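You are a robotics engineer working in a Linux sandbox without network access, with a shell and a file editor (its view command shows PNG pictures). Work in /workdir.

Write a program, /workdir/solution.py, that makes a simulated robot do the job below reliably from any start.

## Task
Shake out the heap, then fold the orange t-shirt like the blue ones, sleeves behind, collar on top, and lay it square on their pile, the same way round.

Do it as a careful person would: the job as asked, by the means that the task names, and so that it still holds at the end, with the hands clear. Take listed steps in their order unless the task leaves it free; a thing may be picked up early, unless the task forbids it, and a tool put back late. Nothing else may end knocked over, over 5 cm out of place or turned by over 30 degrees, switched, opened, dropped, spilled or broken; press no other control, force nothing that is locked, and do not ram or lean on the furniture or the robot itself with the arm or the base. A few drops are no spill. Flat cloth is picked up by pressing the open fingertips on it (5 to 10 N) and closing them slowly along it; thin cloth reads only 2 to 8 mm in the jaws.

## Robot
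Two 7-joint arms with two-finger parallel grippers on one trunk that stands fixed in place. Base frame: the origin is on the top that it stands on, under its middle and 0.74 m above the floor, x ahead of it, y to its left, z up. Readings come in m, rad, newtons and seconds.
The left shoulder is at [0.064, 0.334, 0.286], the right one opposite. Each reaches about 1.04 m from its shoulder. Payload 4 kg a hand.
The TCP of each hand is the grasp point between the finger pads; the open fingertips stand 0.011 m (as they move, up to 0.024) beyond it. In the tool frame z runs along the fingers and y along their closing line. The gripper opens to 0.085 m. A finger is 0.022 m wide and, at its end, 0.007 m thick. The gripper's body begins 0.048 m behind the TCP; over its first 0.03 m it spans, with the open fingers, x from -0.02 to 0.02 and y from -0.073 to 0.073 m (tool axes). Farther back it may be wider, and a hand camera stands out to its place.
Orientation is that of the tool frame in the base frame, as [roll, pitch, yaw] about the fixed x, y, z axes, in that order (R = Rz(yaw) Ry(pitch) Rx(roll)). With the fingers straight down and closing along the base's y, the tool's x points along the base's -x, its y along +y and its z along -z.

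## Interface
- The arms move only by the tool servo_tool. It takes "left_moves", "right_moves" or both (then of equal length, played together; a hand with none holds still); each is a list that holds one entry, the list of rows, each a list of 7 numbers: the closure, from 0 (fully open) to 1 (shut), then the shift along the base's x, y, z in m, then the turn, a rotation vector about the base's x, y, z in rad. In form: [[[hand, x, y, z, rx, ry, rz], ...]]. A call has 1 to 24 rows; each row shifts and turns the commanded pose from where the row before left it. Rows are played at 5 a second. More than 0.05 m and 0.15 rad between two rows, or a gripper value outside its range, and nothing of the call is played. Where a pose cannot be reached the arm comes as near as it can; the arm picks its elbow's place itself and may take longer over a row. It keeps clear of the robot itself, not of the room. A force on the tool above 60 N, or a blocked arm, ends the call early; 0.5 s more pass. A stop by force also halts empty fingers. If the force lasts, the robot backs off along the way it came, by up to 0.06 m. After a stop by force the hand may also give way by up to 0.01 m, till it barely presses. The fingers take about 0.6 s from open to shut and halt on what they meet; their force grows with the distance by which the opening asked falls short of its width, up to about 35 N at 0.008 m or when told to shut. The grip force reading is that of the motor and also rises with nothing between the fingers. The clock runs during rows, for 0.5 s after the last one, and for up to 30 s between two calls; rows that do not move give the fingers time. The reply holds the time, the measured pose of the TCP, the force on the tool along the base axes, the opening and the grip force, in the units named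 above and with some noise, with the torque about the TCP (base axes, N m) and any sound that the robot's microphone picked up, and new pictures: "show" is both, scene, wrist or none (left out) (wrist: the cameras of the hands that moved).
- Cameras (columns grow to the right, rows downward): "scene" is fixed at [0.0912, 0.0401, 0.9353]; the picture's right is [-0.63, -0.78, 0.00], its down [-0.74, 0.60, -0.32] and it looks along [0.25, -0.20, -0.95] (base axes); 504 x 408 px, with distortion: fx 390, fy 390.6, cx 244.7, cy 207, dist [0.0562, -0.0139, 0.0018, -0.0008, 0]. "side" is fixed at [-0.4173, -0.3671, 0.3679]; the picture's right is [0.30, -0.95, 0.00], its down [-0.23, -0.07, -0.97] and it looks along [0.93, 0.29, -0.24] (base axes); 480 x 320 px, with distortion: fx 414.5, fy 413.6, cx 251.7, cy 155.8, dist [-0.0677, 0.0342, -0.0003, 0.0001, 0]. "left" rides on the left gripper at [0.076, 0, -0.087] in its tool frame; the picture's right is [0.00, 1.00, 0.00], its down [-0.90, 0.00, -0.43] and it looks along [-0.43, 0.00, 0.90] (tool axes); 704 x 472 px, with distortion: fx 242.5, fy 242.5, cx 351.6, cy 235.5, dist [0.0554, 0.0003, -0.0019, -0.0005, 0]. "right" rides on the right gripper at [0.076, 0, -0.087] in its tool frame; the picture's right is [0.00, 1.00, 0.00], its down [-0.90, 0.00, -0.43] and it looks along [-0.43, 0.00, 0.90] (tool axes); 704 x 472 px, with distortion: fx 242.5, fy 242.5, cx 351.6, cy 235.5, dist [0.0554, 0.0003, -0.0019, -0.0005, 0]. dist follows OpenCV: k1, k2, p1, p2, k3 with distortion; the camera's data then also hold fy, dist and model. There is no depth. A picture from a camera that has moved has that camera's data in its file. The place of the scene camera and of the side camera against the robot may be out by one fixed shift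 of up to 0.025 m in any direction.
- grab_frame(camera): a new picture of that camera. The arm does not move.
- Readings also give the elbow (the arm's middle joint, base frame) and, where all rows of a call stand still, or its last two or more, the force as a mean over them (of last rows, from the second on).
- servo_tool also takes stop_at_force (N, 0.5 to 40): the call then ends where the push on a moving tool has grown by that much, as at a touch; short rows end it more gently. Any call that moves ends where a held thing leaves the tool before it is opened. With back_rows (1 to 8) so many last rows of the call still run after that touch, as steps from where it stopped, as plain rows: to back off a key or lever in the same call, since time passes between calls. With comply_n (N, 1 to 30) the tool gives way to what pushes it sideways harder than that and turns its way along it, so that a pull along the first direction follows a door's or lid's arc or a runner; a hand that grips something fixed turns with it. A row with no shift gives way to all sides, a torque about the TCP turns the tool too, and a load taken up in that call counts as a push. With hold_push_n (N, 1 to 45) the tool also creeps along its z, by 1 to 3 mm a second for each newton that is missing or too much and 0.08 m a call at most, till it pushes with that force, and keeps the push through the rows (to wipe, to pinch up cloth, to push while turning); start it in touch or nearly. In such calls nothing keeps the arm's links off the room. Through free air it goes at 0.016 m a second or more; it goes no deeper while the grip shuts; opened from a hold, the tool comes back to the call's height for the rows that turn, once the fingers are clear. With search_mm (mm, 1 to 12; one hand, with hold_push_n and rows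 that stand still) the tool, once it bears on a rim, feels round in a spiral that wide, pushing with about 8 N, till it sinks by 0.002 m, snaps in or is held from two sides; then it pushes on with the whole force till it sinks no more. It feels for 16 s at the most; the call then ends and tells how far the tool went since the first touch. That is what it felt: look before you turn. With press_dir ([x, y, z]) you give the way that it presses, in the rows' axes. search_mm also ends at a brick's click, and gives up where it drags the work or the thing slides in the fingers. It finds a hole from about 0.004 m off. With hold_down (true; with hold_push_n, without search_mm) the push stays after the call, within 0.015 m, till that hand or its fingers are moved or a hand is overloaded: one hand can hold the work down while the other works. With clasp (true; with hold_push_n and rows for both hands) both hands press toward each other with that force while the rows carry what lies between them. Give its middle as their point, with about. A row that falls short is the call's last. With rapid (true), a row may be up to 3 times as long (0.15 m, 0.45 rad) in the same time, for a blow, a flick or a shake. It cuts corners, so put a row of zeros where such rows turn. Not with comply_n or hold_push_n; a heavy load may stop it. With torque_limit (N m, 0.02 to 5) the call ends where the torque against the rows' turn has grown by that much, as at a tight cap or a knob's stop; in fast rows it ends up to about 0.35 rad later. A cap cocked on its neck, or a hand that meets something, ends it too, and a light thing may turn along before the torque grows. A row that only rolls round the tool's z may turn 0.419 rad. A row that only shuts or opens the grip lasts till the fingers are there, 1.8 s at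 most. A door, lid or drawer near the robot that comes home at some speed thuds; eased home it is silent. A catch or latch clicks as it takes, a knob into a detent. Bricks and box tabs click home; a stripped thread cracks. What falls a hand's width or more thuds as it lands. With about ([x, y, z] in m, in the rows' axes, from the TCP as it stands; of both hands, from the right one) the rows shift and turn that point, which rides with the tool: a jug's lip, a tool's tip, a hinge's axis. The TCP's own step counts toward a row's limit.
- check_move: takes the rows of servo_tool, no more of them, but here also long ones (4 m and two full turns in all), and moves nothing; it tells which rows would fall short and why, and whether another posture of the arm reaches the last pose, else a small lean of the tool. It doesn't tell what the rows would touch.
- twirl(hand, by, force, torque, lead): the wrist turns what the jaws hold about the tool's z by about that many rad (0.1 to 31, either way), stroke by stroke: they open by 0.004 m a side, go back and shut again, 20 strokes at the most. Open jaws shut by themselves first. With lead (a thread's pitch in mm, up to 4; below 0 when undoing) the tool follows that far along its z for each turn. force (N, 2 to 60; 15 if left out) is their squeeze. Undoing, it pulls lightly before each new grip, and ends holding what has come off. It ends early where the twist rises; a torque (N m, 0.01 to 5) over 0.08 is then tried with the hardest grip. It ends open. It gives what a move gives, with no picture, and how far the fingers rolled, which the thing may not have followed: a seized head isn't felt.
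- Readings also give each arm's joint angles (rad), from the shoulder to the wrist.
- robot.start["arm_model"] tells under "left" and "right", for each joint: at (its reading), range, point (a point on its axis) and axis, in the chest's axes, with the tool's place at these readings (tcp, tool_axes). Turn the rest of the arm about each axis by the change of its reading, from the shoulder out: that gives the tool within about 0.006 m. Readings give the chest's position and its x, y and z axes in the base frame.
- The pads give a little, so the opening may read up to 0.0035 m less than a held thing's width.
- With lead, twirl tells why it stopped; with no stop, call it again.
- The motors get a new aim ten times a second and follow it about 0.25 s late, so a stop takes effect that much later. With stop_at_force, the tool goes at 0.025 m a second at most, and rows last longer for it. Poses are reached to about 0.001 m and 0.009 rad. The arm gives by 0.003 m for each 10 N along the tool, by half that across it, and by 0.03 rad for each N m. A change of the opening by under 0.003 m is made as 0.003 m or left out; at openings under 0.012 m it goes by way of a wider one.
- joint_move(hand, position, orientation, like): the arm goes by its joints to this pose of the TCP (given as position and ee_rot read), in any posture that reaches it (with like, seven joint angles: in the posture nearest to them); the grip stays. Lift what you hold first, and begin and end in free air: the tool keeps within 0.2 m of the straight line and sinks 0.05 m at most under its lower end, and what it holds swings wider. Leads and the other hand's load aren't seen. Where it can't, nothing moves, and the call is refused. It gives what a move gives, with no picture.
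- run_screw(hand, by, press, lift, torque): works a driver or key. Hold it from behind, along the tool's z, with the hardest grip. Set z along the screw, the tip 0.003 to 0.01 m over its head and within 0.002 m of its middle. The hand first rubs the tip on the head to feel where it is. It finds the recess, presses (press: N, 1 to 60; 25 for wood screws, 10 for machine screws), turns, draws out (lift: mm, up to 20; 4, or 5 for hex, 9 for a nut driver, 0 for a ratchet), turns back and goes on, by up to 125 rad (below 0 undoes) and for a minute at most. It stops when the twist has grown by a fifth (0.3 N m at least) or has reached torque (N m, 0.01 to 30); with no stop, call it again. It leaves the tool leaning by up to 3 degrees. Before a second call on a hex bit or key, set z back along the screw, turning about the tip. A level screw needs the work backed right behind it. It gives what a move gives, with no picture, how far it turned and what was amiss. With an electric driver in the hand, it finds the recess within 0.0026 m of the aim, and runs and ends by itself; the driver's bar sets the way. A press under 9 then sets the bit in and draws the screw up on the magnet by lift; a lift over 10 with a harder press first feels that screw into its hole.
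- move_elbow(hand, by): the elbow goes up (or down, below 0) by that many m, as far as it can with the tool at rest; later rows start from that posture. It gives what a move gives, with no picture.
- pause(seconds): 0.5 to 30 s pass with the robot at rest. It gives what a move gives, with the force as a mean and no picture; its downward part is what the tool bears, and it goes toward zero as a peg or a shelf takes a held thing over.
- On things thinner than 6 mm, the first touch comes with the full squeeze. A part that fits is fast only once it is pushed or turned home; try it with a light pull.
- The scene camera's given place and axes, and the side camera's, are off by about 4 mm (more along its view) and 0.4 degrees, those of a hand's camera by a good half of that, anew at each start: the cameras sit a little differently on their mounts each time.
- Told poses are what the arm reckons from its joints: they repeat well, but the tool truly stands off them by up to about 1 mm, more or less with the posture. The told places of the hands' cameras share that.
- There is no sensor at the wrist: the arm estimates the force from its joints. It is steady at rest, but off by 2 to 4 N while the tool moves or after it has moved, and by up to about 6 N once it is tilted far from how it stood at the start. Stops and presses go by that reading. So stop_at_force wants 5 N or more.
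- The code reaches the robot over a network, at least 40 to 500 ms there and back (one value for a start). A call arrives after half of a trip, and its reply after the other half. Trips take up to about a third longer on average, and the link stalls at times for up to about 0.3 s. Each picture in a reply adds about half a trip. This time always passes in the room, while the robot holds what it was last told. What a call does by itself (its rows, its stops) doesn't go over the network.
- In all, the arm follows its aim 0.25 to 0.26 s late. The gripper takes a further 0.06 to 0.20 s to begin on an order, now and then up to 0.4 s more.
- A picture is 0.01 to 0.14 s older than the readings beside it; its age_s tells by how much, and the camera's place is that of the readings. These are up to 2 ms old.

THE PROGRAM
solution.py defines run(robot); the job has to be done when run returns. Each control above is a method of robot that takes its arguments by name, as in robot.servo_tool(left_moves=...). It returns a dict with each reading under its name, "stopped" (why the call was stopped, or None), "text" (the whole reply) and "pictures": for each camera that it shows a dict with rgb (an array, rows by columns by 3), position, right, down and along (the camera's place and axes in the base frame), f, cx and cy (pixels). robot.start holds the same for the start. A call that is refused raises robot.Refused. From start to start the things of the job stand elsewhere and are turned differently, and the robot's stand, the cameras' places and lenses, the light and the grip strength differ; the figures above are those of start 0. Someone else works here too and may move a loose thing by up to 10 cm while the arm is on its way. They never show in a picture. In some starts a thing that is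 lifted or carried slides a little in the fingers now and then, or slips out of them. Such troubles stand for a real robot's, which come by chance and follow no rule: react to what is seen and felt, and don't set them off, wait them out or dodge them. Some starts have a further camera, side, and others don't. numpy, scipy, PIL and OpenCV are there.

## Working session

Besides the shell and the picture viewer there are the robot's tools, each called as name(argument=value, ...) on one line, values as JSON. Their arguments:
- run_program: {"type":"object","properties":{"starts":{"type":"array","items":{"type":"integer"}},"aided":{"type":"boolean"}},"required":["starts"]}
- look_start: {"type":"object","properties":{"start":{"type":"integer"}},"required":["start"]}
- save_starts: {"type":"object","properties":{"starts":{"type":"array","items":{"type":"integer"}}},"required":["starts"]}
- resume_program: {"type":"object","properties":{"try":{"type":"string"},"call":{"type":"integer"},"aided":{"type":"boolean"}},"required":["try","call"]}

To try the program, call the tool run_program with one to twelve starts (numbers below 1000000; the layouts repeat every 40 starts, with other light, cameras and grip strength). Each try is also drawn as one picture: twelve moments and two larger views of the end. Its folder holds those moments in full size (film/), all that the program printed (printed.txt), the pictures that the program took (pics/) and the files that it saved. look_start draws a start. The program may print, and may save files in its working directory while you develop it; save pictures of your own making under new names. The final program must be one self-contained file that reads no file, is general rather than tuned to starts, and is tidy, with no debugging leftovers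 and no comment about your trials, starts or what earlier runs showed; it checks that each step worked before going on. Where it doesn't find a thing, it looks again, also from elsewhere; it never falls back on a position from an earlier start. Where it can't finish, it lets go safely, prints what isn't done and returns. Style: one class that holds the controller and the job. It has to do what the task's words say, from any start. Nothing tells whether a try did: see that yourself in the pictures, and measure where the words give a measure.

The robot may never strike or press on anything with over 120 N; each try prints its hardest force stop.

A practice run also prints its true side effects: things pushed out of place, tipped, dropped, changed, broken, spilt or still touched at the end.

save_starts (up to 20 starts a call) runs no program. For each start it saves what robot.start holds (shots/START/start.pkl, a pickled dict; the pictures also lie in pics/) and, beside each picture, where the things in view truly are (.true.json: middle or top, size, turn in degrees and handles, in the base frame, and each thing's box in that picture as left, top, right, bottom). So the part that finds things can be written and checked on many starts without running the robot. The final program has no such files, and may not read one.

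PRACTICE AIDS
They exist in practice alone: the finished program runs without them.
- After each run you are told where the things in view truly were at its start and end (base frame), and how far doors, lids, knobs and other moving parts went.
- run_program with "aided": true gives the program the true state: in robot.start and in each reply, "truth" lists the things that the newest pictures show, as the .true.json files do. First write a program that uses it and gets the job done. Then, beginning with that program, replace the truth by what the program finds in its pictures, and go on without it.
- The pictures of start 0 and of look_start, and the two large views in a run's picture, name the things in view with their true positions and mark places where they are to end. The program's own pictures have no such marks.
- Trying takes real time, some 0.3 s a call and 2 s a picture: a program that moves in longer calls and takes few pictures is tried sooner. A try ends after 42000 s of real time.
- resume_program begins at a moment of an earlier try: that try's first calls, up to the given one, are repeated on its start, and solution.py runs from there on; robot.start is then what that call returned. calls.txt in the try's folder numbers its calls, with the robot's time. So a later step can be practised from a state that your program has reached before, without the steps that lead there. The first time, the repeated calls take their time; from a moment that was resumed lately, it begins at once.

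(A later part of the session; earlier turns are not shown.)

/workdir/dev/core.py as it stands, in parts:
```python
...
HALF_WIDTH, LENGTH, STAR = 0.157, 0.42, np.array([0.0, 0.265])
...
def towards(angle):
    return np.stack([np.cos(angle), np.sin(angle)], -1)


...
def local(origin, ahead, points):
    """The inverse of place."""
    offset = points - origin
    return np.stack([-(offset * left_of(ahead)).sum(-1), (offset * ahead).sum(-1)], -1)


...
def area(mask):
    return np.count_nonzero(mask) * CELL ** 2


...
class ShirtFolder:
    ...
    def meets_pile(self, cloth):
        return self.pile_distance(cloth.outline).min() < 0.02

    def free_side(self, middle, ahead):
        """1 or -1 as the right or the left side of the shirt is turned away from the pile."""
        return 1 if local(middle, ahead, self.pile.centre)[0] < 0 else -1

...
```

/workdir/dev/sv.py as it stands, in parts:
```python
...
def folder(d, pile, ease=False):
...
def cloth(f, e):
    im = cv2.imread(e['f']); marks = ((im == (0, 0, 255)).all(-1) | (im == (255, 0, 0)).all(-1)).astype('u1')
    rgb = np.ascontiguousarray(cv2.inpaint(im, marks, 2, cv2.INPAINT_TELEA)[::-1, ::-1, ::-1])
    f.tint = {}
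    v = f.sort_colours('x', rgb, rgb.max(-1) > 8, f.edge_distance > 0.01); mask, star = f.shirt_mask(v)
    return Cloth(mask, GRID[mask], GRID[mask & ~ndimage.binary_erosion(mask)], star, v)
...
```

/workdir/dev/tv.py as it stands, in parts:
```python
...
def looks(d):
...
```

```bash
cd /workdir/dev; cat r14.py r8.py r13.py r16.py; cat dbg.py; cat sv.py tv.py
```

```text
"""all flat lays of a run"""
from tv import *
T=[]
for run in sys.argv[1].split(','):
  for d in sorted(glob.glob(f'/workdir/runs/{run}_start*')):
    L=looks(d)
    for i,e in enumerate(L):
        if e['tag']!='flat' or 'is flat' not in e['txt']: continue
        m=re.findall(r'flat \[ ?(\S+) +(\S+) *\] (\S+) (\S+) (\S+) (\S+)',e['txt'])[-1]; v=[float(x) for x in m]
        ok='is flat True' in e['txt']
        if len(sys.argv)>2 and str(ok)!=sys.argv[2]: continue
        im=label(warp(e,np.array(v[:2]),towards(np.radians(v[2])),(-.25,.25),(-.04,.46),720),f"{d[-4:]} {L[i-2]['tag'][:4]}>{L[i-1]['tag'][:4]} {ok} {v[3]}")
        cv2.putText(im,f"{v[4]} {v[5]}",(3,352),0,.6,(0,255,255),2); T.append(im)
out(T,5)
from sv import *
for run in sys.argv[1:]:
  for d in sorted(glob.glob(f'/workdir/runs/{run}_start*')):
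    try: L=looks(d)
    except Exception as x: continue
    for e in L:
        if e['tag']=='end' and 'STACK' in e['txt']:
            f=folder(d,e['pile']); c=cloth(f,e); q=local(f.pile.centre,f.pile.collar,c.points)
            s=local(f.pile.centre,f.pile.collar,GRID[c.star]).mean(0) if c.star.any() else np.zeros(2)
            print(run,d[-4:],re.search(r'STACK (\w+)',e['txt'])[1],f.is_neat(c),'star',re.search(r'star (\S+)',e['txt'])[1] if e['truth'] else '',round(area(c.star),4),s.round(3),np.percentile(q,(0,1,99,100),axis=0).round(3).T.tolist(),f.pile.size, e['truth'] and e['truth']['top_z'], round(area(c.mask),4))
"""all ends of a run, collar up"""
from tv import *
T=[]
for d in sorted(glob.glob(f'/workdir/runs/{sys.argv[1]}_start*')):
    for e in looks(d):
        if e['tag']!='end': continue
        p=e['pile']; B=warp(e,p.centre,p.collar,(-.14,.14),(-.14,.15),1300,dots=False)
        w,h=p.size/2; cv2.rectangle(B,(int((.14-w)*1300),int((.15-h)*1300)),(int((.14+w)*1300),int((.15+h)*1300)),(255,255,255),1)
        m=re.search(r'STACK (\w+)',e['txt']); T.append(label(B,f"{d[-4:]} {m and m[1]} z{e['truth'] and e['truth']['top_z']}"))
out(T,5)
"""sequences with what was truly pinched"""
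from tv import *
for run in sys.argv[1].split(','):
  for d in sorted(glob.glob(f'/workdir/runs/{run}_start*')):
    try: L=looks(d)
    except Exception: continue
    o=[]
    for i,e in enumerate(L):
        if e['tag'] in('side','end'): 
            m=re.search('STACK (\w+)',e['txt'])
            if m: o.append('['+m[1]+']')
            continue
        s=re.search(r'shape (\S+) (\S+) corners (\w+) cuffs (\w+)',e['txt']); t=e['tag']
        if s: t+=f"({s[1][1:]}{'H'*(s[3]=='True')}{'C'*(s[4]=='True')}{ {'True':'^','False':'v','None':''}[s[2]] })"
        f=re.findall(r'flat \[.*?\] \S+ (\S+)',e['txt'])
        if f: t+='{'+f[-1]+('!' if 'is flat True' in e['txt'] else '')+'}'
        p=re.search(r'pinched l (\[.*?\]) .*? w(\S+) r (\[.*?\]) .*? w(\S+)',e['txt'])
        if p and e['truth'] and 'is flat True' not in e['txt']:
            P=np.array(e['truth']['own_corners']+[e['truth']['neck']])[:,:2]; g=''
            for q,w in ((p[1],p[2]),(p[3],p[4])):
                if float(w)<.02:
                    dd=norm(P-np.array(eval(q))[:2],axis=1); g+=''.join('hHcCn'[k] for k in np.argsort(dd) if dd[k]<.06)[:2] or '?'; g+=','
            t+=' >'+g[:-1]+'>'
        if 'SETBACK' in e['txt']: t+=' SB'
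        o.append(t)
    print(d[-4:],' '.join(o),'|',L[-1]['t'],'\n')


import time, pickle, traceback
CAP = 8000
MOCK = False
class Stop(Exception): pass
class Spy:
    def __init__(s, robot, owner): s.robot, s.owner, s.start, s.Refused, s.n = robot, owner, robot.start, robot.Refused, 0
    def __getattr__(s, k):
        def call(**kw):
            s.n += 1
            o = s.owner
            try: r = getattr(s.robot, k)(**kw)
            except s.Refused as e: o.log("    REFUSED", k, str(e)[:200]); o.hist.append((k, kw, {})); raise
            o.hist.append((k, kw, {a: b for a, b in r.items() if a != "pictures"}))
            for t in r.get("truth") or []:
                if "orange" in t["name"]: o.truth = t
            if r.get("stopped"): o.log("    stopped:", r["stopped"][:90], [r[h + "_force"] for h in HANDS])
            try:
                m = re.search(r"(left|right) hand out of reach(.*)", r.get("text", ""))
                if m and k == "servo_tool": o.log("    short row:", m[1], m[2][40:190], r[m[1] + "_joint angles"])
                if k in ("move_elbow", "joint_move"): h = kw["hand"]; o.log("   ", k, h, np.round(o.reading[h + "_joint angles"], 1), "->", np.round(r[h + "_joint angles"], 1), round(r["t"] - o.reading["t"], 1))
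            except Exception: o.log("logger", traceback.format_exc())
            if k == "grab_frame": o.pic = r["pictures"][kw["camera"]]["rgb"]; o.cam = {a: b for a, b in r["pictures"][kw["camera"]].items() if a != "rgb"}
            return r
        return call
def px(p): i = (np.asarray(p) - GRID[0, 0]) / CELL; return (int(699 - i[1]), int(499 - i[0]))
class Dbg(ShirtFolder):
    def __init__(s, robot):
        s.f = open("log.txt", "w"); s.t0 = time.time(); s.hist = []; s.n = 0; s.truth = None; s.tag = "heap"; s.im = None; s.raw = robot; s.stacks = 0; s.quiet = False; s.keep = None
        super().__init__(Spy(robot, s))
    def log(s, *a): print(*a, file=s.f, flush=True)
    def say(s, tag):
        L = s.reading
        s.log(f"[{L['t']:.0f}s {time.time()-s.t0:.0f} #{s.robot.n}] {tag}", *[f"{h[0]} {np.round(L[h+'_position'],3).tolist()} F{L[h+'_force']} w{L[h+'_grip_width']}" for h in HANDS])
    def save(s, bgr, tag):
        s.n += 1; s.file = f"m{s.n:02d}_{tag}.png"; cv2.imwrite(s.file, bgr)
    def snap(s, tag):
        if MOCK: s.raw.shot(tag); s.save(s.raw.film[-1], "s" + tag); return
        cam = "side" if "side" in s.robot.start["pictures"] else "scene"
        s.save(s.robot.grab_frame(camera=cam)["pictures"][cam]["rgb"][..., ::-1], "s" + tag)
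    def play(s, ways, **kw):
        goal = {h: np.array(w[-1]) for h, w in ways.items()}
        r = super().play(ways, **kw)
        for h in goal:
            m = s.measured(h); e = norm(m[XYZ] - goal[h][XYZ]); a = (rotation(m) * rotation(goal[h]).inv()).magnitude()
            if not r and (e > .007 or a > .08): s.log("    SHORT", h, round(e, 3), round(a, 2), goal[h].round(2), s.reading[h + "_joint angles"])
        return r
    def route(s, ways, start=None, fixed_end=False):
        r = super().route(ways, start, fixed_end)
        if start is None and not fixed_end and r[0] > 12: s.log("    route cost", round(r[0], 1))
        return r
    def look(s, expected=None, height=None):
        c = super().look(expected, height); s.say("looked " + s.tag)
        s.im = c.view.rgb[::-1, ::-1, ::-1].copy(); s.save(s.im, s.tag); s.top = s.file
        t = s.truth
        if t: s.log("   truth", {k: np.round(t[k], 3).tolist() for k in ("own_corners", "neck", "lies_open", "top_z") if k in t}, "area", round(area(c.mask), 3), "star", round(area(c.star), 4))
        pickle.dump(s.hist, open("hist.pkl", "wb"))
        if time.time() - s.t0 > CAP + {"side": 600, "end": 1500}.get(s.tag, 0): raise Stop
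        return c
    def survey(s):
        super().survey(); s.say("surveyed"); s.log("   table", round(area(s.edge_distance > 0), 3))
        np.save("edge.npy", s.edge_distance.astype("f2"))
    def find_pile(s, near):
        r = super().find_pile(near)
        if s.pile: s.log("   pile", s.pile.centre.round(3), np.degrees(heading(s.pile.collar)).round(1), s.pile.size.round(3), r)
        return r
    def plan(s, spots, choices, ways):
        t = time.time(); p = super().plan(spots, choices, ways)
        if s.quiet: return p
        s.log(f"   plan {p.cost:.1f} ({time.time()-t:.1f}s)", [q.point.round(3).tolist() for q in spots], p.spots and {h[0]: p.grasps[h][:6].round(2).tolist() for h in p.spots}, (p.choice.end.round(2).tolist(), int(np.degrees(heading(p.choice.drag))), int(p.choice.side)) if isinstance(p.choice, Lay) else "")
        return p
    def pinch(s, cloth, plan):
        if plan.spots and s.im is not None:
            for h, q in plan.spots.items():
                g = plan.grasps[h]; m = g[XY] + s.sweep(q, g); j = left_of(towards(g[YAW])) * q.gap / 2
                cv2.line(s.im, px(m - j), px(m + j), (0, 0, 255) if h == "left" else (255, 0, 0), 1)
            cv2.imwrite(s.top, s.im)
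        super().pinch(cloth, plan); s.say("pinched")
    def still_there(s, cloth, hand, point):
        r = super().still_there(cloth, hand, point)
        if not r: s.log("    ALARM"); s.save(s.view(hand).rgb[::-1, ::-1, ::-1], "moved")
        return r
    def stretch(s, limit):
        a = norm(s.at["left"][XY] - s.at["right"][XY]); r = super().stretch(limit); s.say(f"stretched {a:.3f} -> {r:.3f}"); return r
    def offers(s, cloth):
        o = list(super().offers(cloth)); s.log("   offers", [(NAME[h], round(c)) for c, h, _ in o], "diameter", round(cdist(cloth.outline, cloth.outline).max(), 3)); return o
    def lay(s, cloth, hold, plan):
        s.tag = NAME[hold]; s.log("  LAY", s.tag, round(plan.cost, 1), (plan.choice.end.round(2).tolist(), int(np.degrees(heading(plan.choice.drag))), int(plan.choice.side)))
        return super().lay(cloth, hold, plan)
    def recognise(s, cloth, drag):
        r = super().recognise(cloth, drag); s.log("   shape", round(float(r.match), 2), r.face_up, "corners", r.corners is not None, "cuffs", r.cuffs is not None); return r
    def fit_flat(s, cloth, collar):
        r = super().fit_flat(cloth, collar); x = local(r.hem, r.ahead, cloth.points)[:, 0]
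        s.log("   flat", r.hem.round(3), np.degrees(heading(r.ahead)).round(1), round(r.share, 2), round(x.min(), 3), round(x.max(), 3)); return r
    def fit_strip(s, cloth, flat):
        r = super().fit_strip(cloth, flat); q = local(r.hem, r.ahead, cloth.points)
        s.log("   strip", r.hem.round(3), np.degrees(heading(r.ahead)).round(1), round(r.share, 2), q.min(0).round(3), q.max(0).round(3), [round(np.ptp(q[abs(q[:, 1] - y) < .004, 0]), 3) for y in (.03, .12, .21, .3, .35) if y < q[:, 1].max()]); return r
    def later_cost(s, *a):
        s.quiet = True; r = super().later_cost(*a); s.quiet = False; return r
    def plan_slide(s, *a):
        s.quiet = True; r = super().plan_slide(*a); s.quiet = False
        s.log("  SLIDE", round(r.cost, 1), r.spots and (local(a[1].hem, a[1].ahead, place(r.choice[1].hem, r.choice[1].ahead, [(0, 0), (0, LENGTH)])).round(3).tolist(), list(r.spots))); return r
    def fit_fold(s, cloth, flat, side):
        s.log("   fold edge", side, s.side_edge(cloth, flat, side, np.linspace(.05, .33, 8)).round(3), "other", s.side_edge(cloth, flat, -side, np.linspace(.05, .33, 8)).round(3), "pile", s.pile_distance(cloth.outline).min().round(3))
        s.hist.append(("fit_fold", dict(flat=tuple(flat), side=side, file=s.file), {}))
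        return super().fit_fold(cloth, flat, side)
    def view(s, camera, height=None):
        s.lastview = super().view(camera, height)
        if s.keep: s.save(s.pic[..., ::-1], "w" + s.keep + camera[0])
        return s.lastview
    def overhang(s, hand, flat, side):
        r = super().overhang(hand, flat, side); im = s.lastview.rgb[::-1, ::-1, ::-1].copy()
        cv2.line(im, *[px(place(flat.hem, flat.ahead, (side * (fold_line(y) - .004), y))) for y in (0, .4)], (255, 0, 0), 1)
        c = np.clip(px(s.at[hand][XY]), 100, (600, 400)); s.save(im[c[1] - 100:c[1] + 100, c[0] - 100:c[0] + 100], "over" + hand[0]); s.save(s.pic[..., ::-1], "overraw" + hand[0])
        s.hist.append(("overhang", dict(hand=hand, flat=tuple(flat), side=side, at=s.at[hand].copy(), file=s.file, cam=s.cam), {}))
        s.log("   overhang", hand, None if r is None else round(r, 3), "hand at", local(flat.hem, flat.ahead, s.at[hand][XY]).round(3), s.file); return r
    def is_flat(s, *a): r = super().is_flat(*a); s.log("   is flat", r); return r
    def fold_sides(s, *a): s.tag = "side"; return super().fold_sides(*a)
    def stack(s, *a): s.tag = "end"; s.stacks += 1; return super().stack(*a)
    def wrists(s, tag):
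        for h in HANDS: s.save(s.robot.grab_frame(camera=h)["pictures"][h]["rgb"][..., ::-1], "w" + tag + h[0])
    def double_over(s, ways):
        s.log("   path", {h: local(s.pile.centre, s.pile.collar, w[:, XY]).round(3).tolist() for h, w in ways.items()})
        s.snap("hang"); s.wrists("hang"); s.say("hang"); s.hem()
        super().double_over(ways); s.snap("down"); s.say("down"); s.hem()
    def landed(s):
        s.keep = "mid"; r = super().landed(); s.keep = None; s.say("mid"); s.hem(); s.log("   landed", r.round(3)); return r
    def hem(s):
        if s.truth: P = np.array(s.truth["own_corners"] + [s.truth["neck"]]); s.log("   on pile", np.c_[local(s.pile.centre, s.pile.collar, P[:, :2]), P[:, 2]].round(3).tolist(), s.truth["top_z"])
    def is_neat(s, cloth):
        r = super().is_neat(cloth); q = local(s.pile.centre, s.pile.collar, cloth.points); s.hem(); s.snap("end")
        s.log("STACK", "OK" if r else "BAD", np.percentile(q, (0, 1, 99, 100), axis=0).round(3).T.tolist())
        s.tag = "again"
        if not r and time.time() - s.t0 > CAP - 900: raise Stop
        return r
    def do_job(s):
        try: super().do_job()
        except Setback as e: s.say("SETBACK " + str(e)[:80]); s.tag = "again"; raise
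        except Stop: raise
        except Exception: s.log(traceback.format_exc()); s.tag = "again"; raise
NAME = {BY_ONE_TIP: "rope", BY_A_FLAP: "flap", BY_THE_ENDS: "diam", BY_THE_SLEEVES: "sleeves", BY_THE_HEM: "flat", TO_CHANGE_HANDS: "swap"}
def run(robot):
    e = Dbg(robot)
    try: e.work()
    except Stop: pass
    except Exception: e.log(traceback.format_exc()); print("error")
    pickle.dump(e.hist, open("hist.pkl", "wb")); e.say("end")
"""A ShirtFolder and Cloth rebuilt from saved top views."""
from tv import *
class R:
    class Refused(Exception): pass
    def __init__(s, start): s.start = start
_c = {}
def folder(d, pile, ease=False):
    if d not in _c:
        n = int(d.split('start')[-1]) % 40
        st = pickle.load(open(f'/workdir/shots/{n}/start.pkl', 'rb'))
        if 'shapes' in _c: ShirtFolder.folded_shapes = lambda s: _c['shapes']
        f = ShirtFolder(R(st)); _c['shapes'] = f.shapes
        f.edge_distance = np.load(d + '/edge.npy').astype(float); _c[d] = f
    f = _c[d]; f.pile = pile
    if ease and f.ease is None: f.ease = {h: f.ease_map(h) for h in HANDS}
    return f
def cloth(f, e):
    im = cv2.imread(e['f']); marks = ((im == (0, 0, 255)).all(-1) | (im == (255, 0, 0)).all(-1)).astype('u1')
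    rgb = np.ascontiguousarray(cv2.inpaint(im, marks, 2, cv2.INPAINT_TELEA)[::-1, ::-1, ::-1])
    f.tint = {}
    v = f.sort_colours('x', rgb, rgb.max(-1) > 8, f.edge_distance > 0.01); mask, star = f.shirt_mask(v)
    return Cloth(mask, GRID[mask], GRID[mask & ~ndimage.binary_erosion(mask)], star, v)
def flats(runs=('013', '014')):
    for r in runs:
        for d in sorted(glob.glob(f'/workdir/runs/{r}_start*')):
            try: L = looks(d)
            except Exception as x: print(d, x); continue
            for i, e in enumerate(L):
                if 'is flat True' in e['txt']: yield d, L, i
"""Top views saved by dbg (m*.png), with their log entries."""
import sys,glob,re,pickle,os; sys.path.insert(0,'/workdir/dev')
from core import *; from mont import mont
def looks(d):
    log=open(d+'/log.txt').read(); ms=list(re.finditer(r'\[(\d+)s \d+ #(\d+)\] looked (\w+)',log))
    fs=[f for f in sorted(glob.glob(d+'/m*.png'),key=lambda f:int(re.search(r'/m(\d+)',f)[1])) if re.search(r'_(heap|rope|flap|diam|sleeves|flat|swap|side|end|again)\.png',f)]
    out=[]
    for i,(m,f) in enumerate(zip(ms,fs)):
        assert m[3] in f,(m[3],f)
        txt=log[m.start():ms[i+1].start() if i+1<len(ms) else None]; t=re.search(r'truth (\{.*?\})',txt)
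        P=re.findall(r'pile \[ ?(\S+) +(\S+) *\] (\S+) \[(\S+) +(\S+) *\]',log[:m.start()])[-1]; v=[float(x) for x in P]
        out.append(dict(t=int(m[1]),n=int(m[2]),tag=m[3],f=f,txt=txt,truth=eval(t[1]) if t else None,pile=Pile(np.array(v[:2]),towards(np.radians(v[2])),np.array(v[3:]))))
    return out
def axes(txt,key='flat'):
    m=re.search(key+r' \[ ?(\S+) +(\S+) *\] (\S+)',txt); return m and (np.array([float(m[1]),float(m[2])]),towards(np.radians(float(m[3]))))
def warp(e,o,a,xs,ys,K=900,sharp=1.2,dots=True):
    u,v=np.meshgrid(np.arange(xs[0],xs[1],1/K),np.arange(ys[1],ys[0],-1/K)); i=(place(o,a,np.dstack([u,v]))-GRID[0,0])/CELL
    im=cv2.remap(cv2.imread(e['f']),(699-i[...,1]).astype('f4'),(499-i[...,0]).astype('f4'),cv2.INTER_CUBIC)
    im=np.uint8(np.clip(im*.9+sharp*(im-cv2.GaussianBlur(im.astype('f4'),(0,0),7)),0,255))
    if e['truth'] and dots:
        for p in e['truth']['own_corners']+[e['truth']['neck']]:
            c=local(o,a,np.array(p[:2])); cv2.circle(im,(int((c[0]-xs[0])*K),int((ys[1]-c[1])*K)),3,(255,0,0),-1)
    return im
def label(im,t): cv2.putText(im,t,(3,16),0,.6,(0,255,255),2); return im
def out(T,c,s=1): cv2.imwrite('/workdir/v/a.png',mont(T,c,s))
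```

```bash
cd /workdir/dev; python3 r14.py 015 True; cp ../v/a.png ../v/b.png; python3 r13.py 015; python3 r16.py 015 2>/dev/null; python3 r8.py 015
```

```text
5003 heap >C> rope >Hc> rope >n,H> diam(.83^) >h> rope >?,h> diam(.87H^) >CH,h> swap(.85HC^) >C,h> swap(.8H) >h,C> flat(.84){0.86} >h,C> flat(.82){0.88} >h,C> flat(.82H){0.83} >h,C> flat(.82v){0.84} >h,C> flat(.83v){0.0} >h,c> diam(.94C) >c,C> sleeves(.96HC) >c,C> sleeves(.96HC) >c,C> sleeves(.97HC) >C,c> sleeves(.95HC) >H,h> flat | 888 

5005 heap >n> rope >hH> rope >?> flap >c,C> diam(.96H) >H,h> flat(.92H^){1.0} >H,h> flat{1.0!} [OK] | 467 

5007 heap >C> rope >Hc> rope >C> rope >H,C> diam(.89C^) >c,C> sleeves(.94HC) >H,h> flat{1.0!} [OK] | 514 

5011 heap >C> rope >c,C> diam(.95HC) >H,h> flat{1.0!} [OK] | 325 

5015 heap >Ch> rope >?> flap >n> rope >hC,c> diam(.76HC^) >HC,c> sleeves(.65) >h> rope >h,?> diam(.62Cv) >HC> rope >H,?> diam(.89^) >H,C> diam(.89C^) >ch,C> sleeves(.92HC) >H,h> flat{0.98!} [BAD] | 755 

5016 heap >C> rope >?> flap >h> rope >?,h> diam(.75HC) >c,HC> sleeves(.9^) >c,h> diam(.88C^) >c,C> sleeves(.97HC) >H,h> flat{1.0!} [BAD] again >Ch> rope >c> rope >Ch,c> diam(.63C^) >?> rope >H> flap >H,C> diam(.96C) >C,c> sleeves(.94HC) >H,h> flat{1.0!} | 1068 

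5020 heap >n> rope >?> flap >C> rope >H,C> diam(.95C^) >c,C> sleeves(.96HC) >H,h> swap(.92HCv) SB again(.92Hv) >H,h> flat{1.0!} [BAD] again >?> rope >hn> flap >cH> rope >C,c> diam(.94HC^) >h,H> swap(.82Hv) >H,h> flat(.73v){0.0} >?> rope >h,n> diam | 1009 

5022 heap >n> rope >c> flap >C,c> SB again >H> rope >C,H> diam(.94C) >C,c> sleeves(.96HC) >H,h> flat{0.99!} [BAD] again >?> rope >c> flap >h,c> diam(.93C) >C,c> sleeves(.97HC) >H,h> flat{0.99!} [OK] | 956 

5026 heap >n> rope >c> flap >C,c> diam(.96HC^) >h,H> swap(.85Hv) >H,h> flat{1.0!} [BAD] again >hn> rope >c> rope >h> rope >c,h> diam(.92C^) >c,C> sleeves(.96HC) >H,h> flat{1.0!} [BAD] | 909 

5029 heap >n> rope >c> flap >C,c> diam(.94HC^) >h,H> swap(.81v) >h,H> flat{0.94!} [BAD] again >Hn> rope >C> flap >c> rope >n> rope >c> flap >h,c> diam(.89C) >C,c> sleeves | 862 

5033 heap >n> rope >c> flap >C> rope >c,C> diam(.96HC^) >H,h> flat{1.0!} [BAD] again >?> rope >cH> rope >h> rope >h,c> diam(.95C^) >C,c> sleeves(.96HC) >H,h> flat{1.0!} [OK] | 761 

5036 heap >n> rope >c> flap >C,c> diam(.9H) >h,H> flat(.91H^){0.98} >h,H> swap(.8v) >H,h> flat{0.96!} [BAD] again >C> rope >?> flap >?> rope >Hc> rope >?> rope >h,?> diam(.83HCv) >H,cn> sleeves(.91H) >h,C> flat(.78v){0.76} >h,C> flat(.79){0.75} >h,c> diam(.96) >C> rope >Hc,C> diam | 1024 

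015 5005 OK True star 0.005 0.0042 [ 0.004 -0.058] [[-0.1, -0.093, 0.1, 0.107], [-0.12, -0.114, 0.118, 0.127]] [0.193 0.231] 0.085 0.0444
015 5007 OK True star 0.004 0.004 [ 0.009 -0.052] [[-0.099, -0.086, 0.107, 0.115], [-0.116, -0.112, 0.093, 0.104]] [0.191 0.228] 0.079 0.0382
015 5011 OK True star 0.0037 0.0037 [-0.003 -0.047] [[-0.099, -0.094, 0.1, 0.108], [-0.117, -0.113, 0.107, 0.119]] [0.191 0.231] 0.078 0.0432
015 5015 BAD False star 0.0047 0.004 [-0.009 -0.06 ] [[-0.105, -0.098, 0.095, 0.103], [-0.124, -0.119, 0.091, 0.102]] [0.193 0.225] 0.083 0.0404
015 5016 BAD False star 0.0042 0.0042 [ 0.001 -0.064] [[-0.084, -0.081, 0.093, 0.096], [-0.124, -0.121, 0.091, 0.1]] [0.191 0.23 ] 0.085 0.0377
015 5020 BAD False star 0.0047 0.0047 [ 0.027 -0.063] [[-0.078, -0.068, 0.108, 0.113], [-0.118, -0.113, 0.098, 0.111]] [0.192 0.231] 0.101 0.0351
015 5022 BAD False star 0.0036 0.0036 [ 0.004 -0.078] [[-0.091, -0.087, 0.093, 0.102], [-0.125, -0.121, 0.075, 0.089]] [0.188 0.23 ] 0.088 0.0345
015 5022 OK True star 0.0035 0.0035 [-0.007 -0.061] [[-0.108, -0.099, 0.097, 0.104], [-0.116, -0.112, 0.099, 0.111]] [0.189 0.229] 0.088 0.0394
015 5026 BAD False star 0.0026 0.0026 [-0.023 -0.084] [[-0.12, -0.113, 0.103, 0.112], [-0.12, -0.114, 0.093, 0.11]] [0.191 0.229] 0.099 0.0429
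015 5026 BAD False star 0.0035 0.0035 [ 0.   -0.05] [[-0.096, -0.09, 0.095, 0.098], [-0.113, -0.107, 0.095, 0.104]] [0.192 0.229] 0.086 0.038
015 5029 BAD False star 0.0039 0.0039 [ 0.024 -0.069] [[-0.127, -0.119, 0.096, 0.1], [-0.118, -0.113, 0.089, 0.106]] [0.19 0.23] 0.09 0.0396
015 5033 BAD False star 0.0045 0.0039 [-0.008 -0.064] [[-0.1, -0.093, 0.105, 0.113], [-0.122, -0.118, 0.095, 0.106]] [0.191 0.233] 0.086 0.0421
015 5033 OK True star 0.0048 0.0041 [ 0.006 -0.057] [[-0.097, -0.091, 0.093, 0.098], [-0.121, -0.117, 0.102, 0.109]] [0.191 0.233] 0.084 0.0407
015 5036 BAD False star 0.0037 0.0037 [ 0.029 -0.032] [[-0.119, -0.112, 0.098, 0.102], [-0.107, -0.1, 0.132, 0.143]] [0.196 0.231] 0.085 0.0449
```

View /workdir/v/b.png

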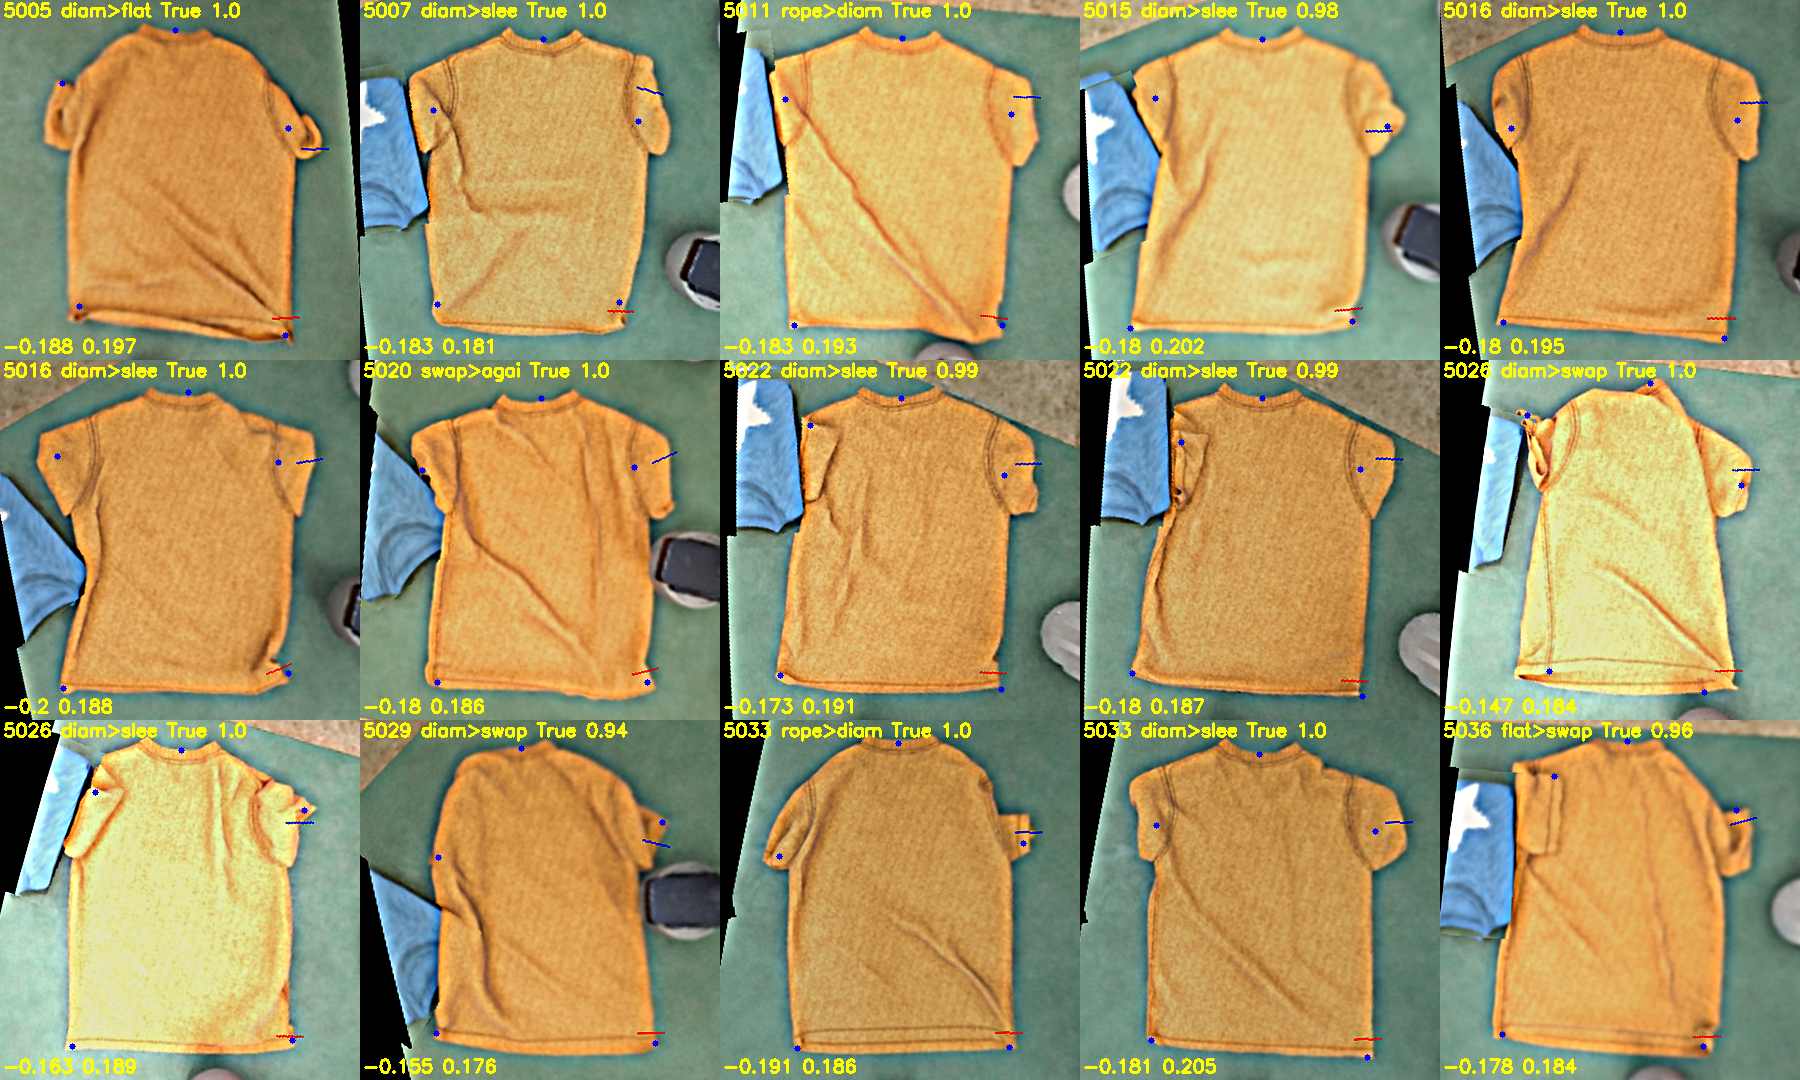

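View /workdir/v/a.png

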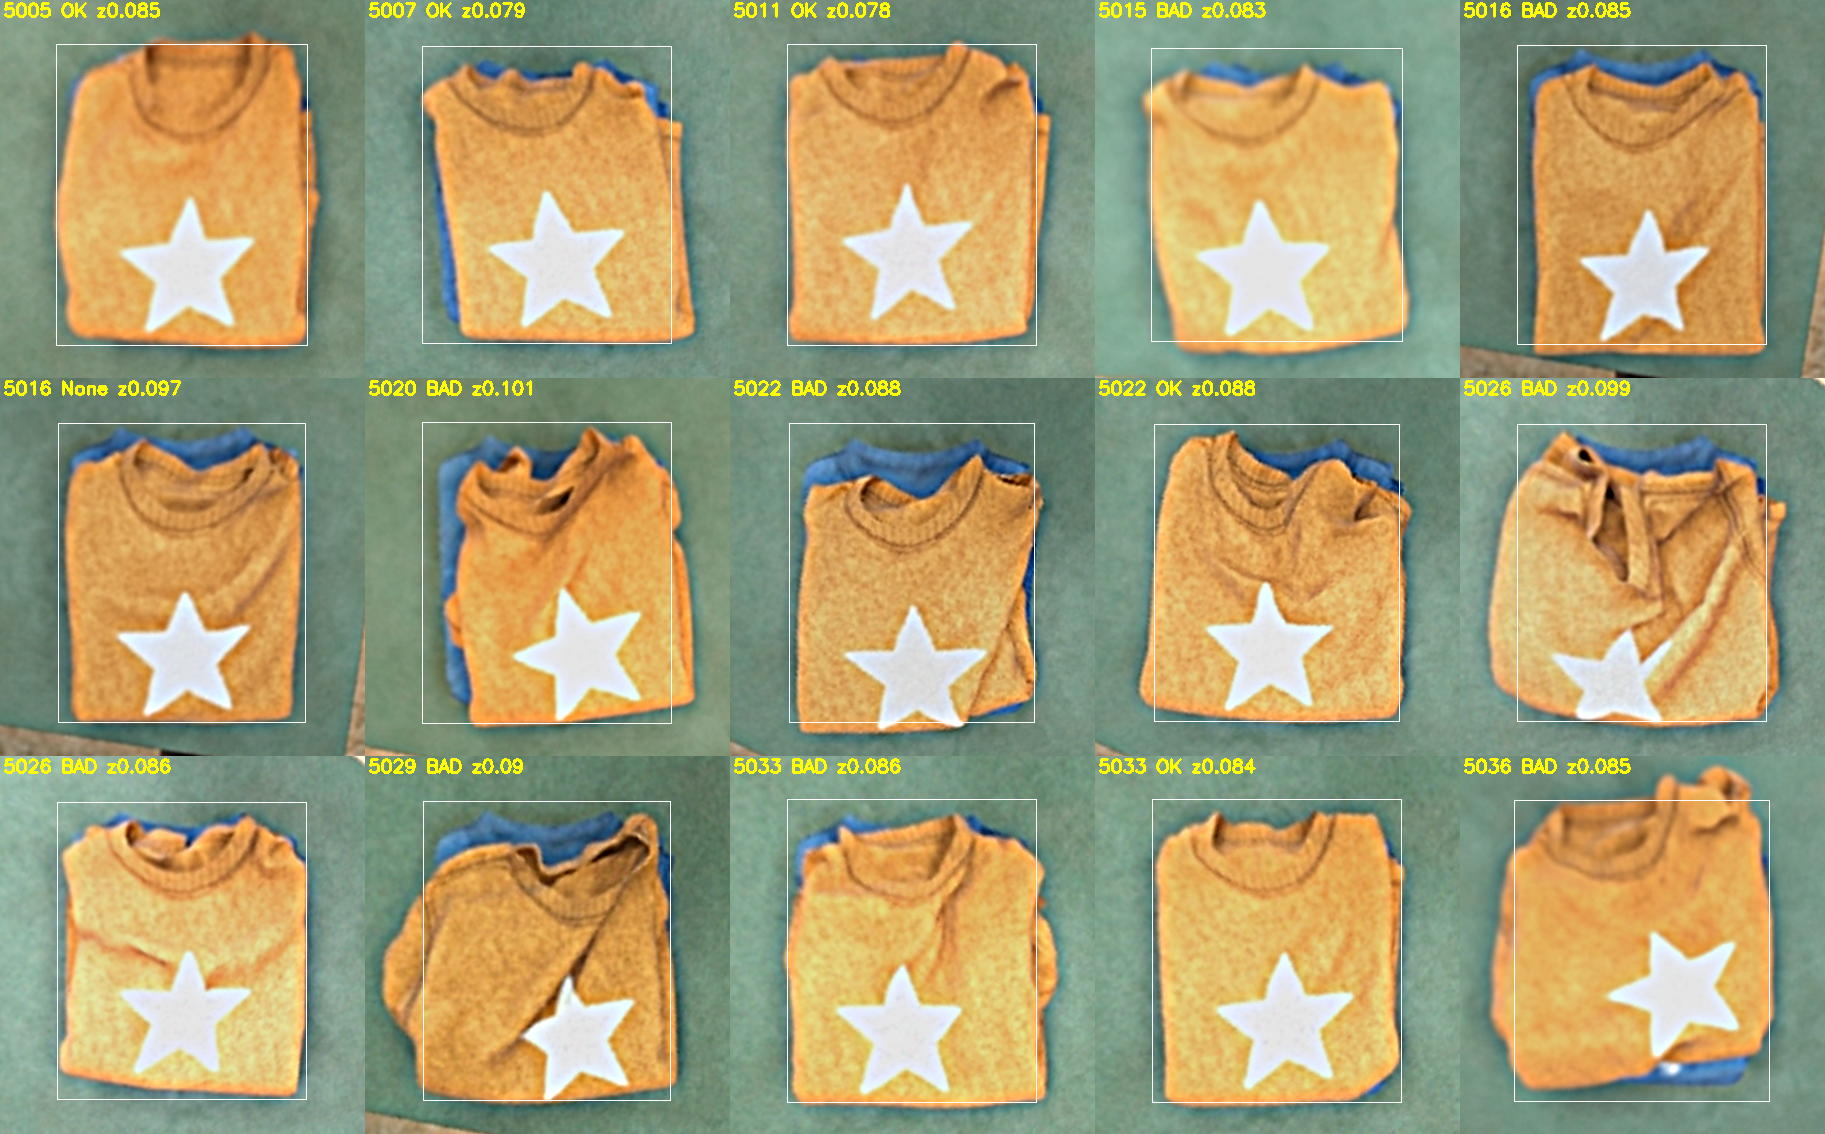

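```bash
cd /workdir/dev; cat > r17.py <<'EOF'
"""shoulder squareness of all flats"""
from sv import *
for run in sys.argv[1].split(','):
  for d in sorted(glob.glob(f'/workdir/runs/{run}_start*')):
    try: L=looks(d)
    except Exception: continue
    for i,e in enumerate(L):
        if e['tag']!='flat' or 'is flat' not in e['txt']: continue
        m=re.findall(r'flat \[ ?(\S+) +(\S+) *\] (\S+) (\S+) (\S+) (\S+)',e['txt'])[-1]; v=[float(x) for x in m]
        if v[3]<.88: continue
        f=folder(d,e['pile']); c=cloth(f,e); a=towards(np.radians(v[2])); h=np.array(v[:2])
        side=f.free_side(c.points.mean(0),a)
        x,y=(local(h,a,c.points)*(side,1)).T
        top=y.max()
        r=[ (s*x+y-top+LENGTH).max() for s in (1,-1)]
        w=[ (s*x)[abs(y-top+.075)<.004].max() for s in (1,-1)]
        res=next((re.search(r'STACK (\w+)',k['txt'])[1] for k in L[i+1:i+9] if 'STACK' in k['txt']),'-') if 'is flat True' in e['txt'] else 'rej'
        print(run,d[-4:],f"{L[i-2]['tag'][:4]}>{L[i-1]['tag'][:4]}",v[3],'star' if area(c.star)>3e-4 else '    ',f"top {top:.3f}",np.round(r,3),np.round(w,3),round(sum(w),3),'pile' if f.meets_pile(c) else '    ',res)
EOF
python3 r17.py 013,014,015; python3 r16.py 013,014 2>/dev/null
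```

```text
013 3000 diam>slee 1.0 star top 0.438 [0.541 0.536] [0.185 0.177] 0.362 pile rej
013 3000 flat>swap 0.99      top 0.439 [0.478 0.521] [0.13  0.167] 0.297 pile -
013 3006 diam>slee 0.98      top 0.425 [0.518 0.542] [0.177 0.156] 0.332 pile BAD
013 3008 diam>slee 0.93      top 0.411 [0.536 0.517] [0.19  0.144] 0.334 pile BAD
013 3011 rope>diam 1.0      top 0.426 [0.487 0.517] [0.135 0.154] 0.289 pile BAD
013 3016 diam>slee 1.0      top 0.430 [0.527 0.545] [0.182 0.193] 0.375 pile OK
013 3018 diam>slee 1.0      top 0.430 [0.522 0.528] [0.18  0.139] 0.319 pile BAD
013 3026 diam>slee 1.0      top 0.428 [0.522 0.535] [0.177 0.179] 0.356 pile -
014 4001 diam>flat 1.0      top 0.423 [0.528 0.537] [0.183 0.177] 0.359 pile OK
014 4002 diam>slee 1.0      top 0.430 [0.506 0.54 ] [0.162 0.191] 0.353      OK
014 4006 diam>slee 0.99      top 0.434 [0.543 0.503] [0.193 0.144] 0.336 pile BAD
014 4006 diam>slee 0.99      top 0.428 [0.535 0.503] [0.187 0.121] 0.308 pile -
014 4008 slee>slee 0.97      top 0.423 [0.521 0.527] [0.175 0.153] 0.329 pile BAD
014 4009 diam>slee 0.99      top 0.421 [0.532 0.549] [0.183 0.2  ] 0.384 pile OK
014 4012 diam>slee 0.99      top 0.424 [0.517 0.522] [0.172 0.153] 0.325 pile BAD
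014 4014 diam>slee 1.0      top 0.424 [0.524 0.531] [0.182 0.179] 0.361 pile OK
014 4018 diam>slee 0.99      top 0.432 [0.537 0.511] [0.184 0.148] 0.332 pile BAD
014 4023 diam>slee 1.0      top 0.430 [0.53  0.552] [0.185 0.196] 0.382 pile BAD
014 4023 diam>slee 1.0      top 0.427 [0.529 0.54 ] [0.185 0.181] 0.366 pile BAD
014 4024 diam>slee 1.0      top 0.432 [0.541 0.53 ] [0.18  0.182] 0.362      OK
014 4031 slee>swap 1.0      top 0.426 [0.543 0.524] [0.193 0.183] 0.376 pile BAD
014 4036 diam>slee 1.0      top 0.477 [0.499 0.607] [0.085 0.12 ] 0.204 pile -
014 4036 diam>slee 0.98      top 0.434 [0.519 0.54 ] [0.178 0.175] 0.354 pile -
015 5003 swap>flat 0.88      top 0.410 [0.48  0.473] [0.109 0.014] 0.123 pile rej
015 5005 flap>diam 1.0 star top 0.429 [0.537 0.536] [0.185 0.175] 0.36      rej
015 5005 diam>flat 1.0      top 0.427 [0.478 0.51 ] [0.128 0.145] 0.273      OK
015 5007 diam>slee 1.0      top 0.422 [0.531 0.532] [0.162 0.183] 0.345 pile OK
015 5011 rope>diam 1.0      top 0.424 [0.524 0.547] [0.18  0.183] 0.363 pile OK
015 5015 diam>slee 0.98      top 0.423 [0.529 0.532] [0.177 0.175] 0.352 pile BAD
015 5016 diam>slee 1.0      top 0.427 [0.534 0.526] [0.188 0.175] 0.362 pile BAD
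015 5016 diam>slee 1.0      top 0.422 [0.538 0.548] [0.187 0.196] 0.383 pile -
015 5020 swap>agai 1.0      top 0.418 [0.529 0.535] [0.179 0.18 ] 0.358 pile BAD
015 5022 diam>slee 0.99      top 0.424 [0.529 0.513] [0.183 0.14 ] 0.323 pile BAD
015 5022 diam>slee 0.99      top 0.427 [0.525 0.509] [0.182 0.126] 0.308 pile OK
015 5026 diam>swap 1.0      top 0.436 [0.492 0.517] [0.139 0.132] 0.271 pile BAD
015 5026 diam>slee 1.0      top 0.438 [0.51 0.5 ] [0.161 0.133] 0.294 pile BAD
015 5029 diam>swap 0.94      top 0.432 [0.482 0.499] [0.129 0.133] 0.262 pile BAD
015 5033 rope>diam 1.0      top 0.441 [0.487 0.488] [0.128 0.146] 0.275      BAD
015 5033 diam>slee 1.0      top 0.435 [0.531 0.539] [0.187 0.181] 0.368      OK
015 5036 flap>diam 0.98 star top 0.433 [0.529 0.516] [0.176 0.155] 0.331 pile rej
015 5036 flat>swap 0.96      top 0.434 [0.497 0.533] [0.125 0.146] 0.271 pile BAD
3000 heap >n> rope >hH> rope >?> flap >c> rope >C,c> diam(.93HC) >C,c> sleeves(.96H) >h,H> flat(.92H^){1.0} >h,H> swap(.9HCv) >H,h> flat{0.99!} again | 536 

3003 heap >C> rope >n> flap >h> rope >c,h> diam(.91HCv) >cn,CH> sleeves(.93HC) >H,h> flat(.82v){0.0} >H,h> flat(.86v){0.0} >H,h> flat | 425 

3005 heap >n> rope >Hh> rope >n> rope >n,h> diam(.93HC^) >c,C> sleeves(.66HC^) >?> rope >C> flap >H,C> diam(.96C^) >c,C> sleeves(.97HC^) >H,h> swap | 469 

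3006 heap >C> rope >c,C> diam(.93HC) >c,C> sleeves(.95HC) SB again >c> rope >h,c> diam(.93) >h,c> diam(.92C) >C,c> sleeves(.96HC) >H,h> flat{0.98!} [BAD] | 583 

3008 heap >n> rope >Hh> rope >C> flap >?> rope >C> flap >c,C> diam(.9HC) >c,C> sleeves(.96HC) >H,h> flat{0.93!} [BAD] | 529 

3011 heap >C> rope >c,C> diam(.94HC) >H,h> flat{1.0!} [BAD] again >cH> rope >h,?> diam(.62Cv) >H> rope >C,H> diam | 511 

3016 heap >C> rope >Hc> rope >C,H> diam(.86C) >C,c> sleeves(.94HC) >H,h> flat{1.0!} [OK] | 418 

3017 heap >n> rope >hH> rope >?> flap >n> rope >Hh> rope >n> flap >Hh> rope >H,C> diam(.96C^) >c,C> sleeves(.96HC) >H,h> flat | 461 

3018 heap >n> rope >c> flap >h,c> diam(.95C) >C,c> sleeves(.94HCv) >H,h> flat{1.0!} [BAD] | 444 

3021 heap >C> rope >C,cH> diam(.56) >hn> rope >H> flap >n> rope >cC> flap >C> rope >?> flap >n,?> diam(.8) >n,?> diam | 443 

3026 heap >n> rope >c> flap >hC,c> diam(.96C) >c,C> sleeves(.95HC) >H,h> flat{1.0!} again >h> rope >n,h> diam(.8HC) >cn,C> sleeves | 470 

3036 heap >n> rope >Hh> rope >cC> flap >?> rope >cC> flap >h> rope >H> flap >C,H> diam(.93C) >C,c> sleeves | 439 

4001 heap >C> rope >c,C> diam(.93H) >H,h> flat(.9HCv){0.0} >H,h> flat{1.0!} [OK] | 475 

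4002 heap >n> rope >hH> rope >?> flap >n> rope >n> rope >cC> flap >h,c> diam(.93C) >C,c> sleeves(.95HC) >H,h> flat{1.0!} [OK] | 561 

4006 heap >C> rope >c> rope >h,c> diam(.96C) >C,c> sleeves(.93HC) >H,h> flat{0.99!} [BAD] again >Hn> rope >C> rope >H,C> diam(.91C^) >c,C> sleeves(.96HC) >H,h> flat{0.99!} | 865 

4008 heap >n> rope >hH> rope >n,hH> diam(.84HC^) >n,C> sleeves(.9Cv) >c,C> sleeves(.93HC) >H,h> flat{0.97!} [BAD] again >?> rope >c> rope >Ch,c> diam(.67HC^) >H> rope >C,H> diam | 730 

4009 heap >C> rope >?> flap >C> rope >H,C> diam(.96Cv) >C,c> sleeves(.93HC) >H,h> flat{0.99!} [OK] | 498 

4012 heap >C> rope >Hc,C> diam(.59C^) >hn> rope >c,h> diam(.84C^) >c,C> sleeves(.95HC) >H,h> flat{0.99!} [BAD] again >h> rope >H> flap >C,H> diam(.72) >h> rope >?,h> SB again | 726 

4014 heap >n> rope >cC> flap >h,c> diam(.96C) >C,c> sleeves(.95HC) >H,h> flat{1.0!} [OK] | 404 

4018 heap >n> rope >c> flap >Ch> rope >H,C> diam(.95C^) >c,C> sleeves(.95HC) >H,h> flat{0.99!} [BAD] again >h> rope >hc> flap >c,h> diam(.94C) >c,C> sleeves(.96HC^) >h,H> swap(.85Cv) >H,h> flat | 771 

4023 heap >C> rope >Hc> rope >C,H> diam(.87C) >C,c> sleeves(.92HC) >h,H> flat{1.0!} [BAD] again >?> rope >C> rope >Hc,C> diam(.84C^) >c,C> sleeves(.98HC) >H,h> flat{1.0!} [BAD] | 842 

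4024 heap >C> rope >Hc,C> diam(.96C) >c,C> sleeves(.94HC) >H,h> flat{1.0!} [OK] | 378 

4031 heap >n> rope >c> flap >C> rope >H,C> diam(.95C^) >c,C> sleeves(.9HC^) >h,H> swap(.95HC^) >h,H> flat{1.0!} [BAD] again >?> rope >cH> rope >h,c> diam | 752 

4036 heap >n> rope >Hh> rope >n> rope >c> flap >h,c> diam(.84HC) >C,c> sleeves(.97HC) >H,h> flat{1.0!} again >H> rope >C,H> diam(.95C) >C,c> sleeves(.95HCv) >H,h> flat{0.98!} again >h> rope >h,c> diam | 830 
```

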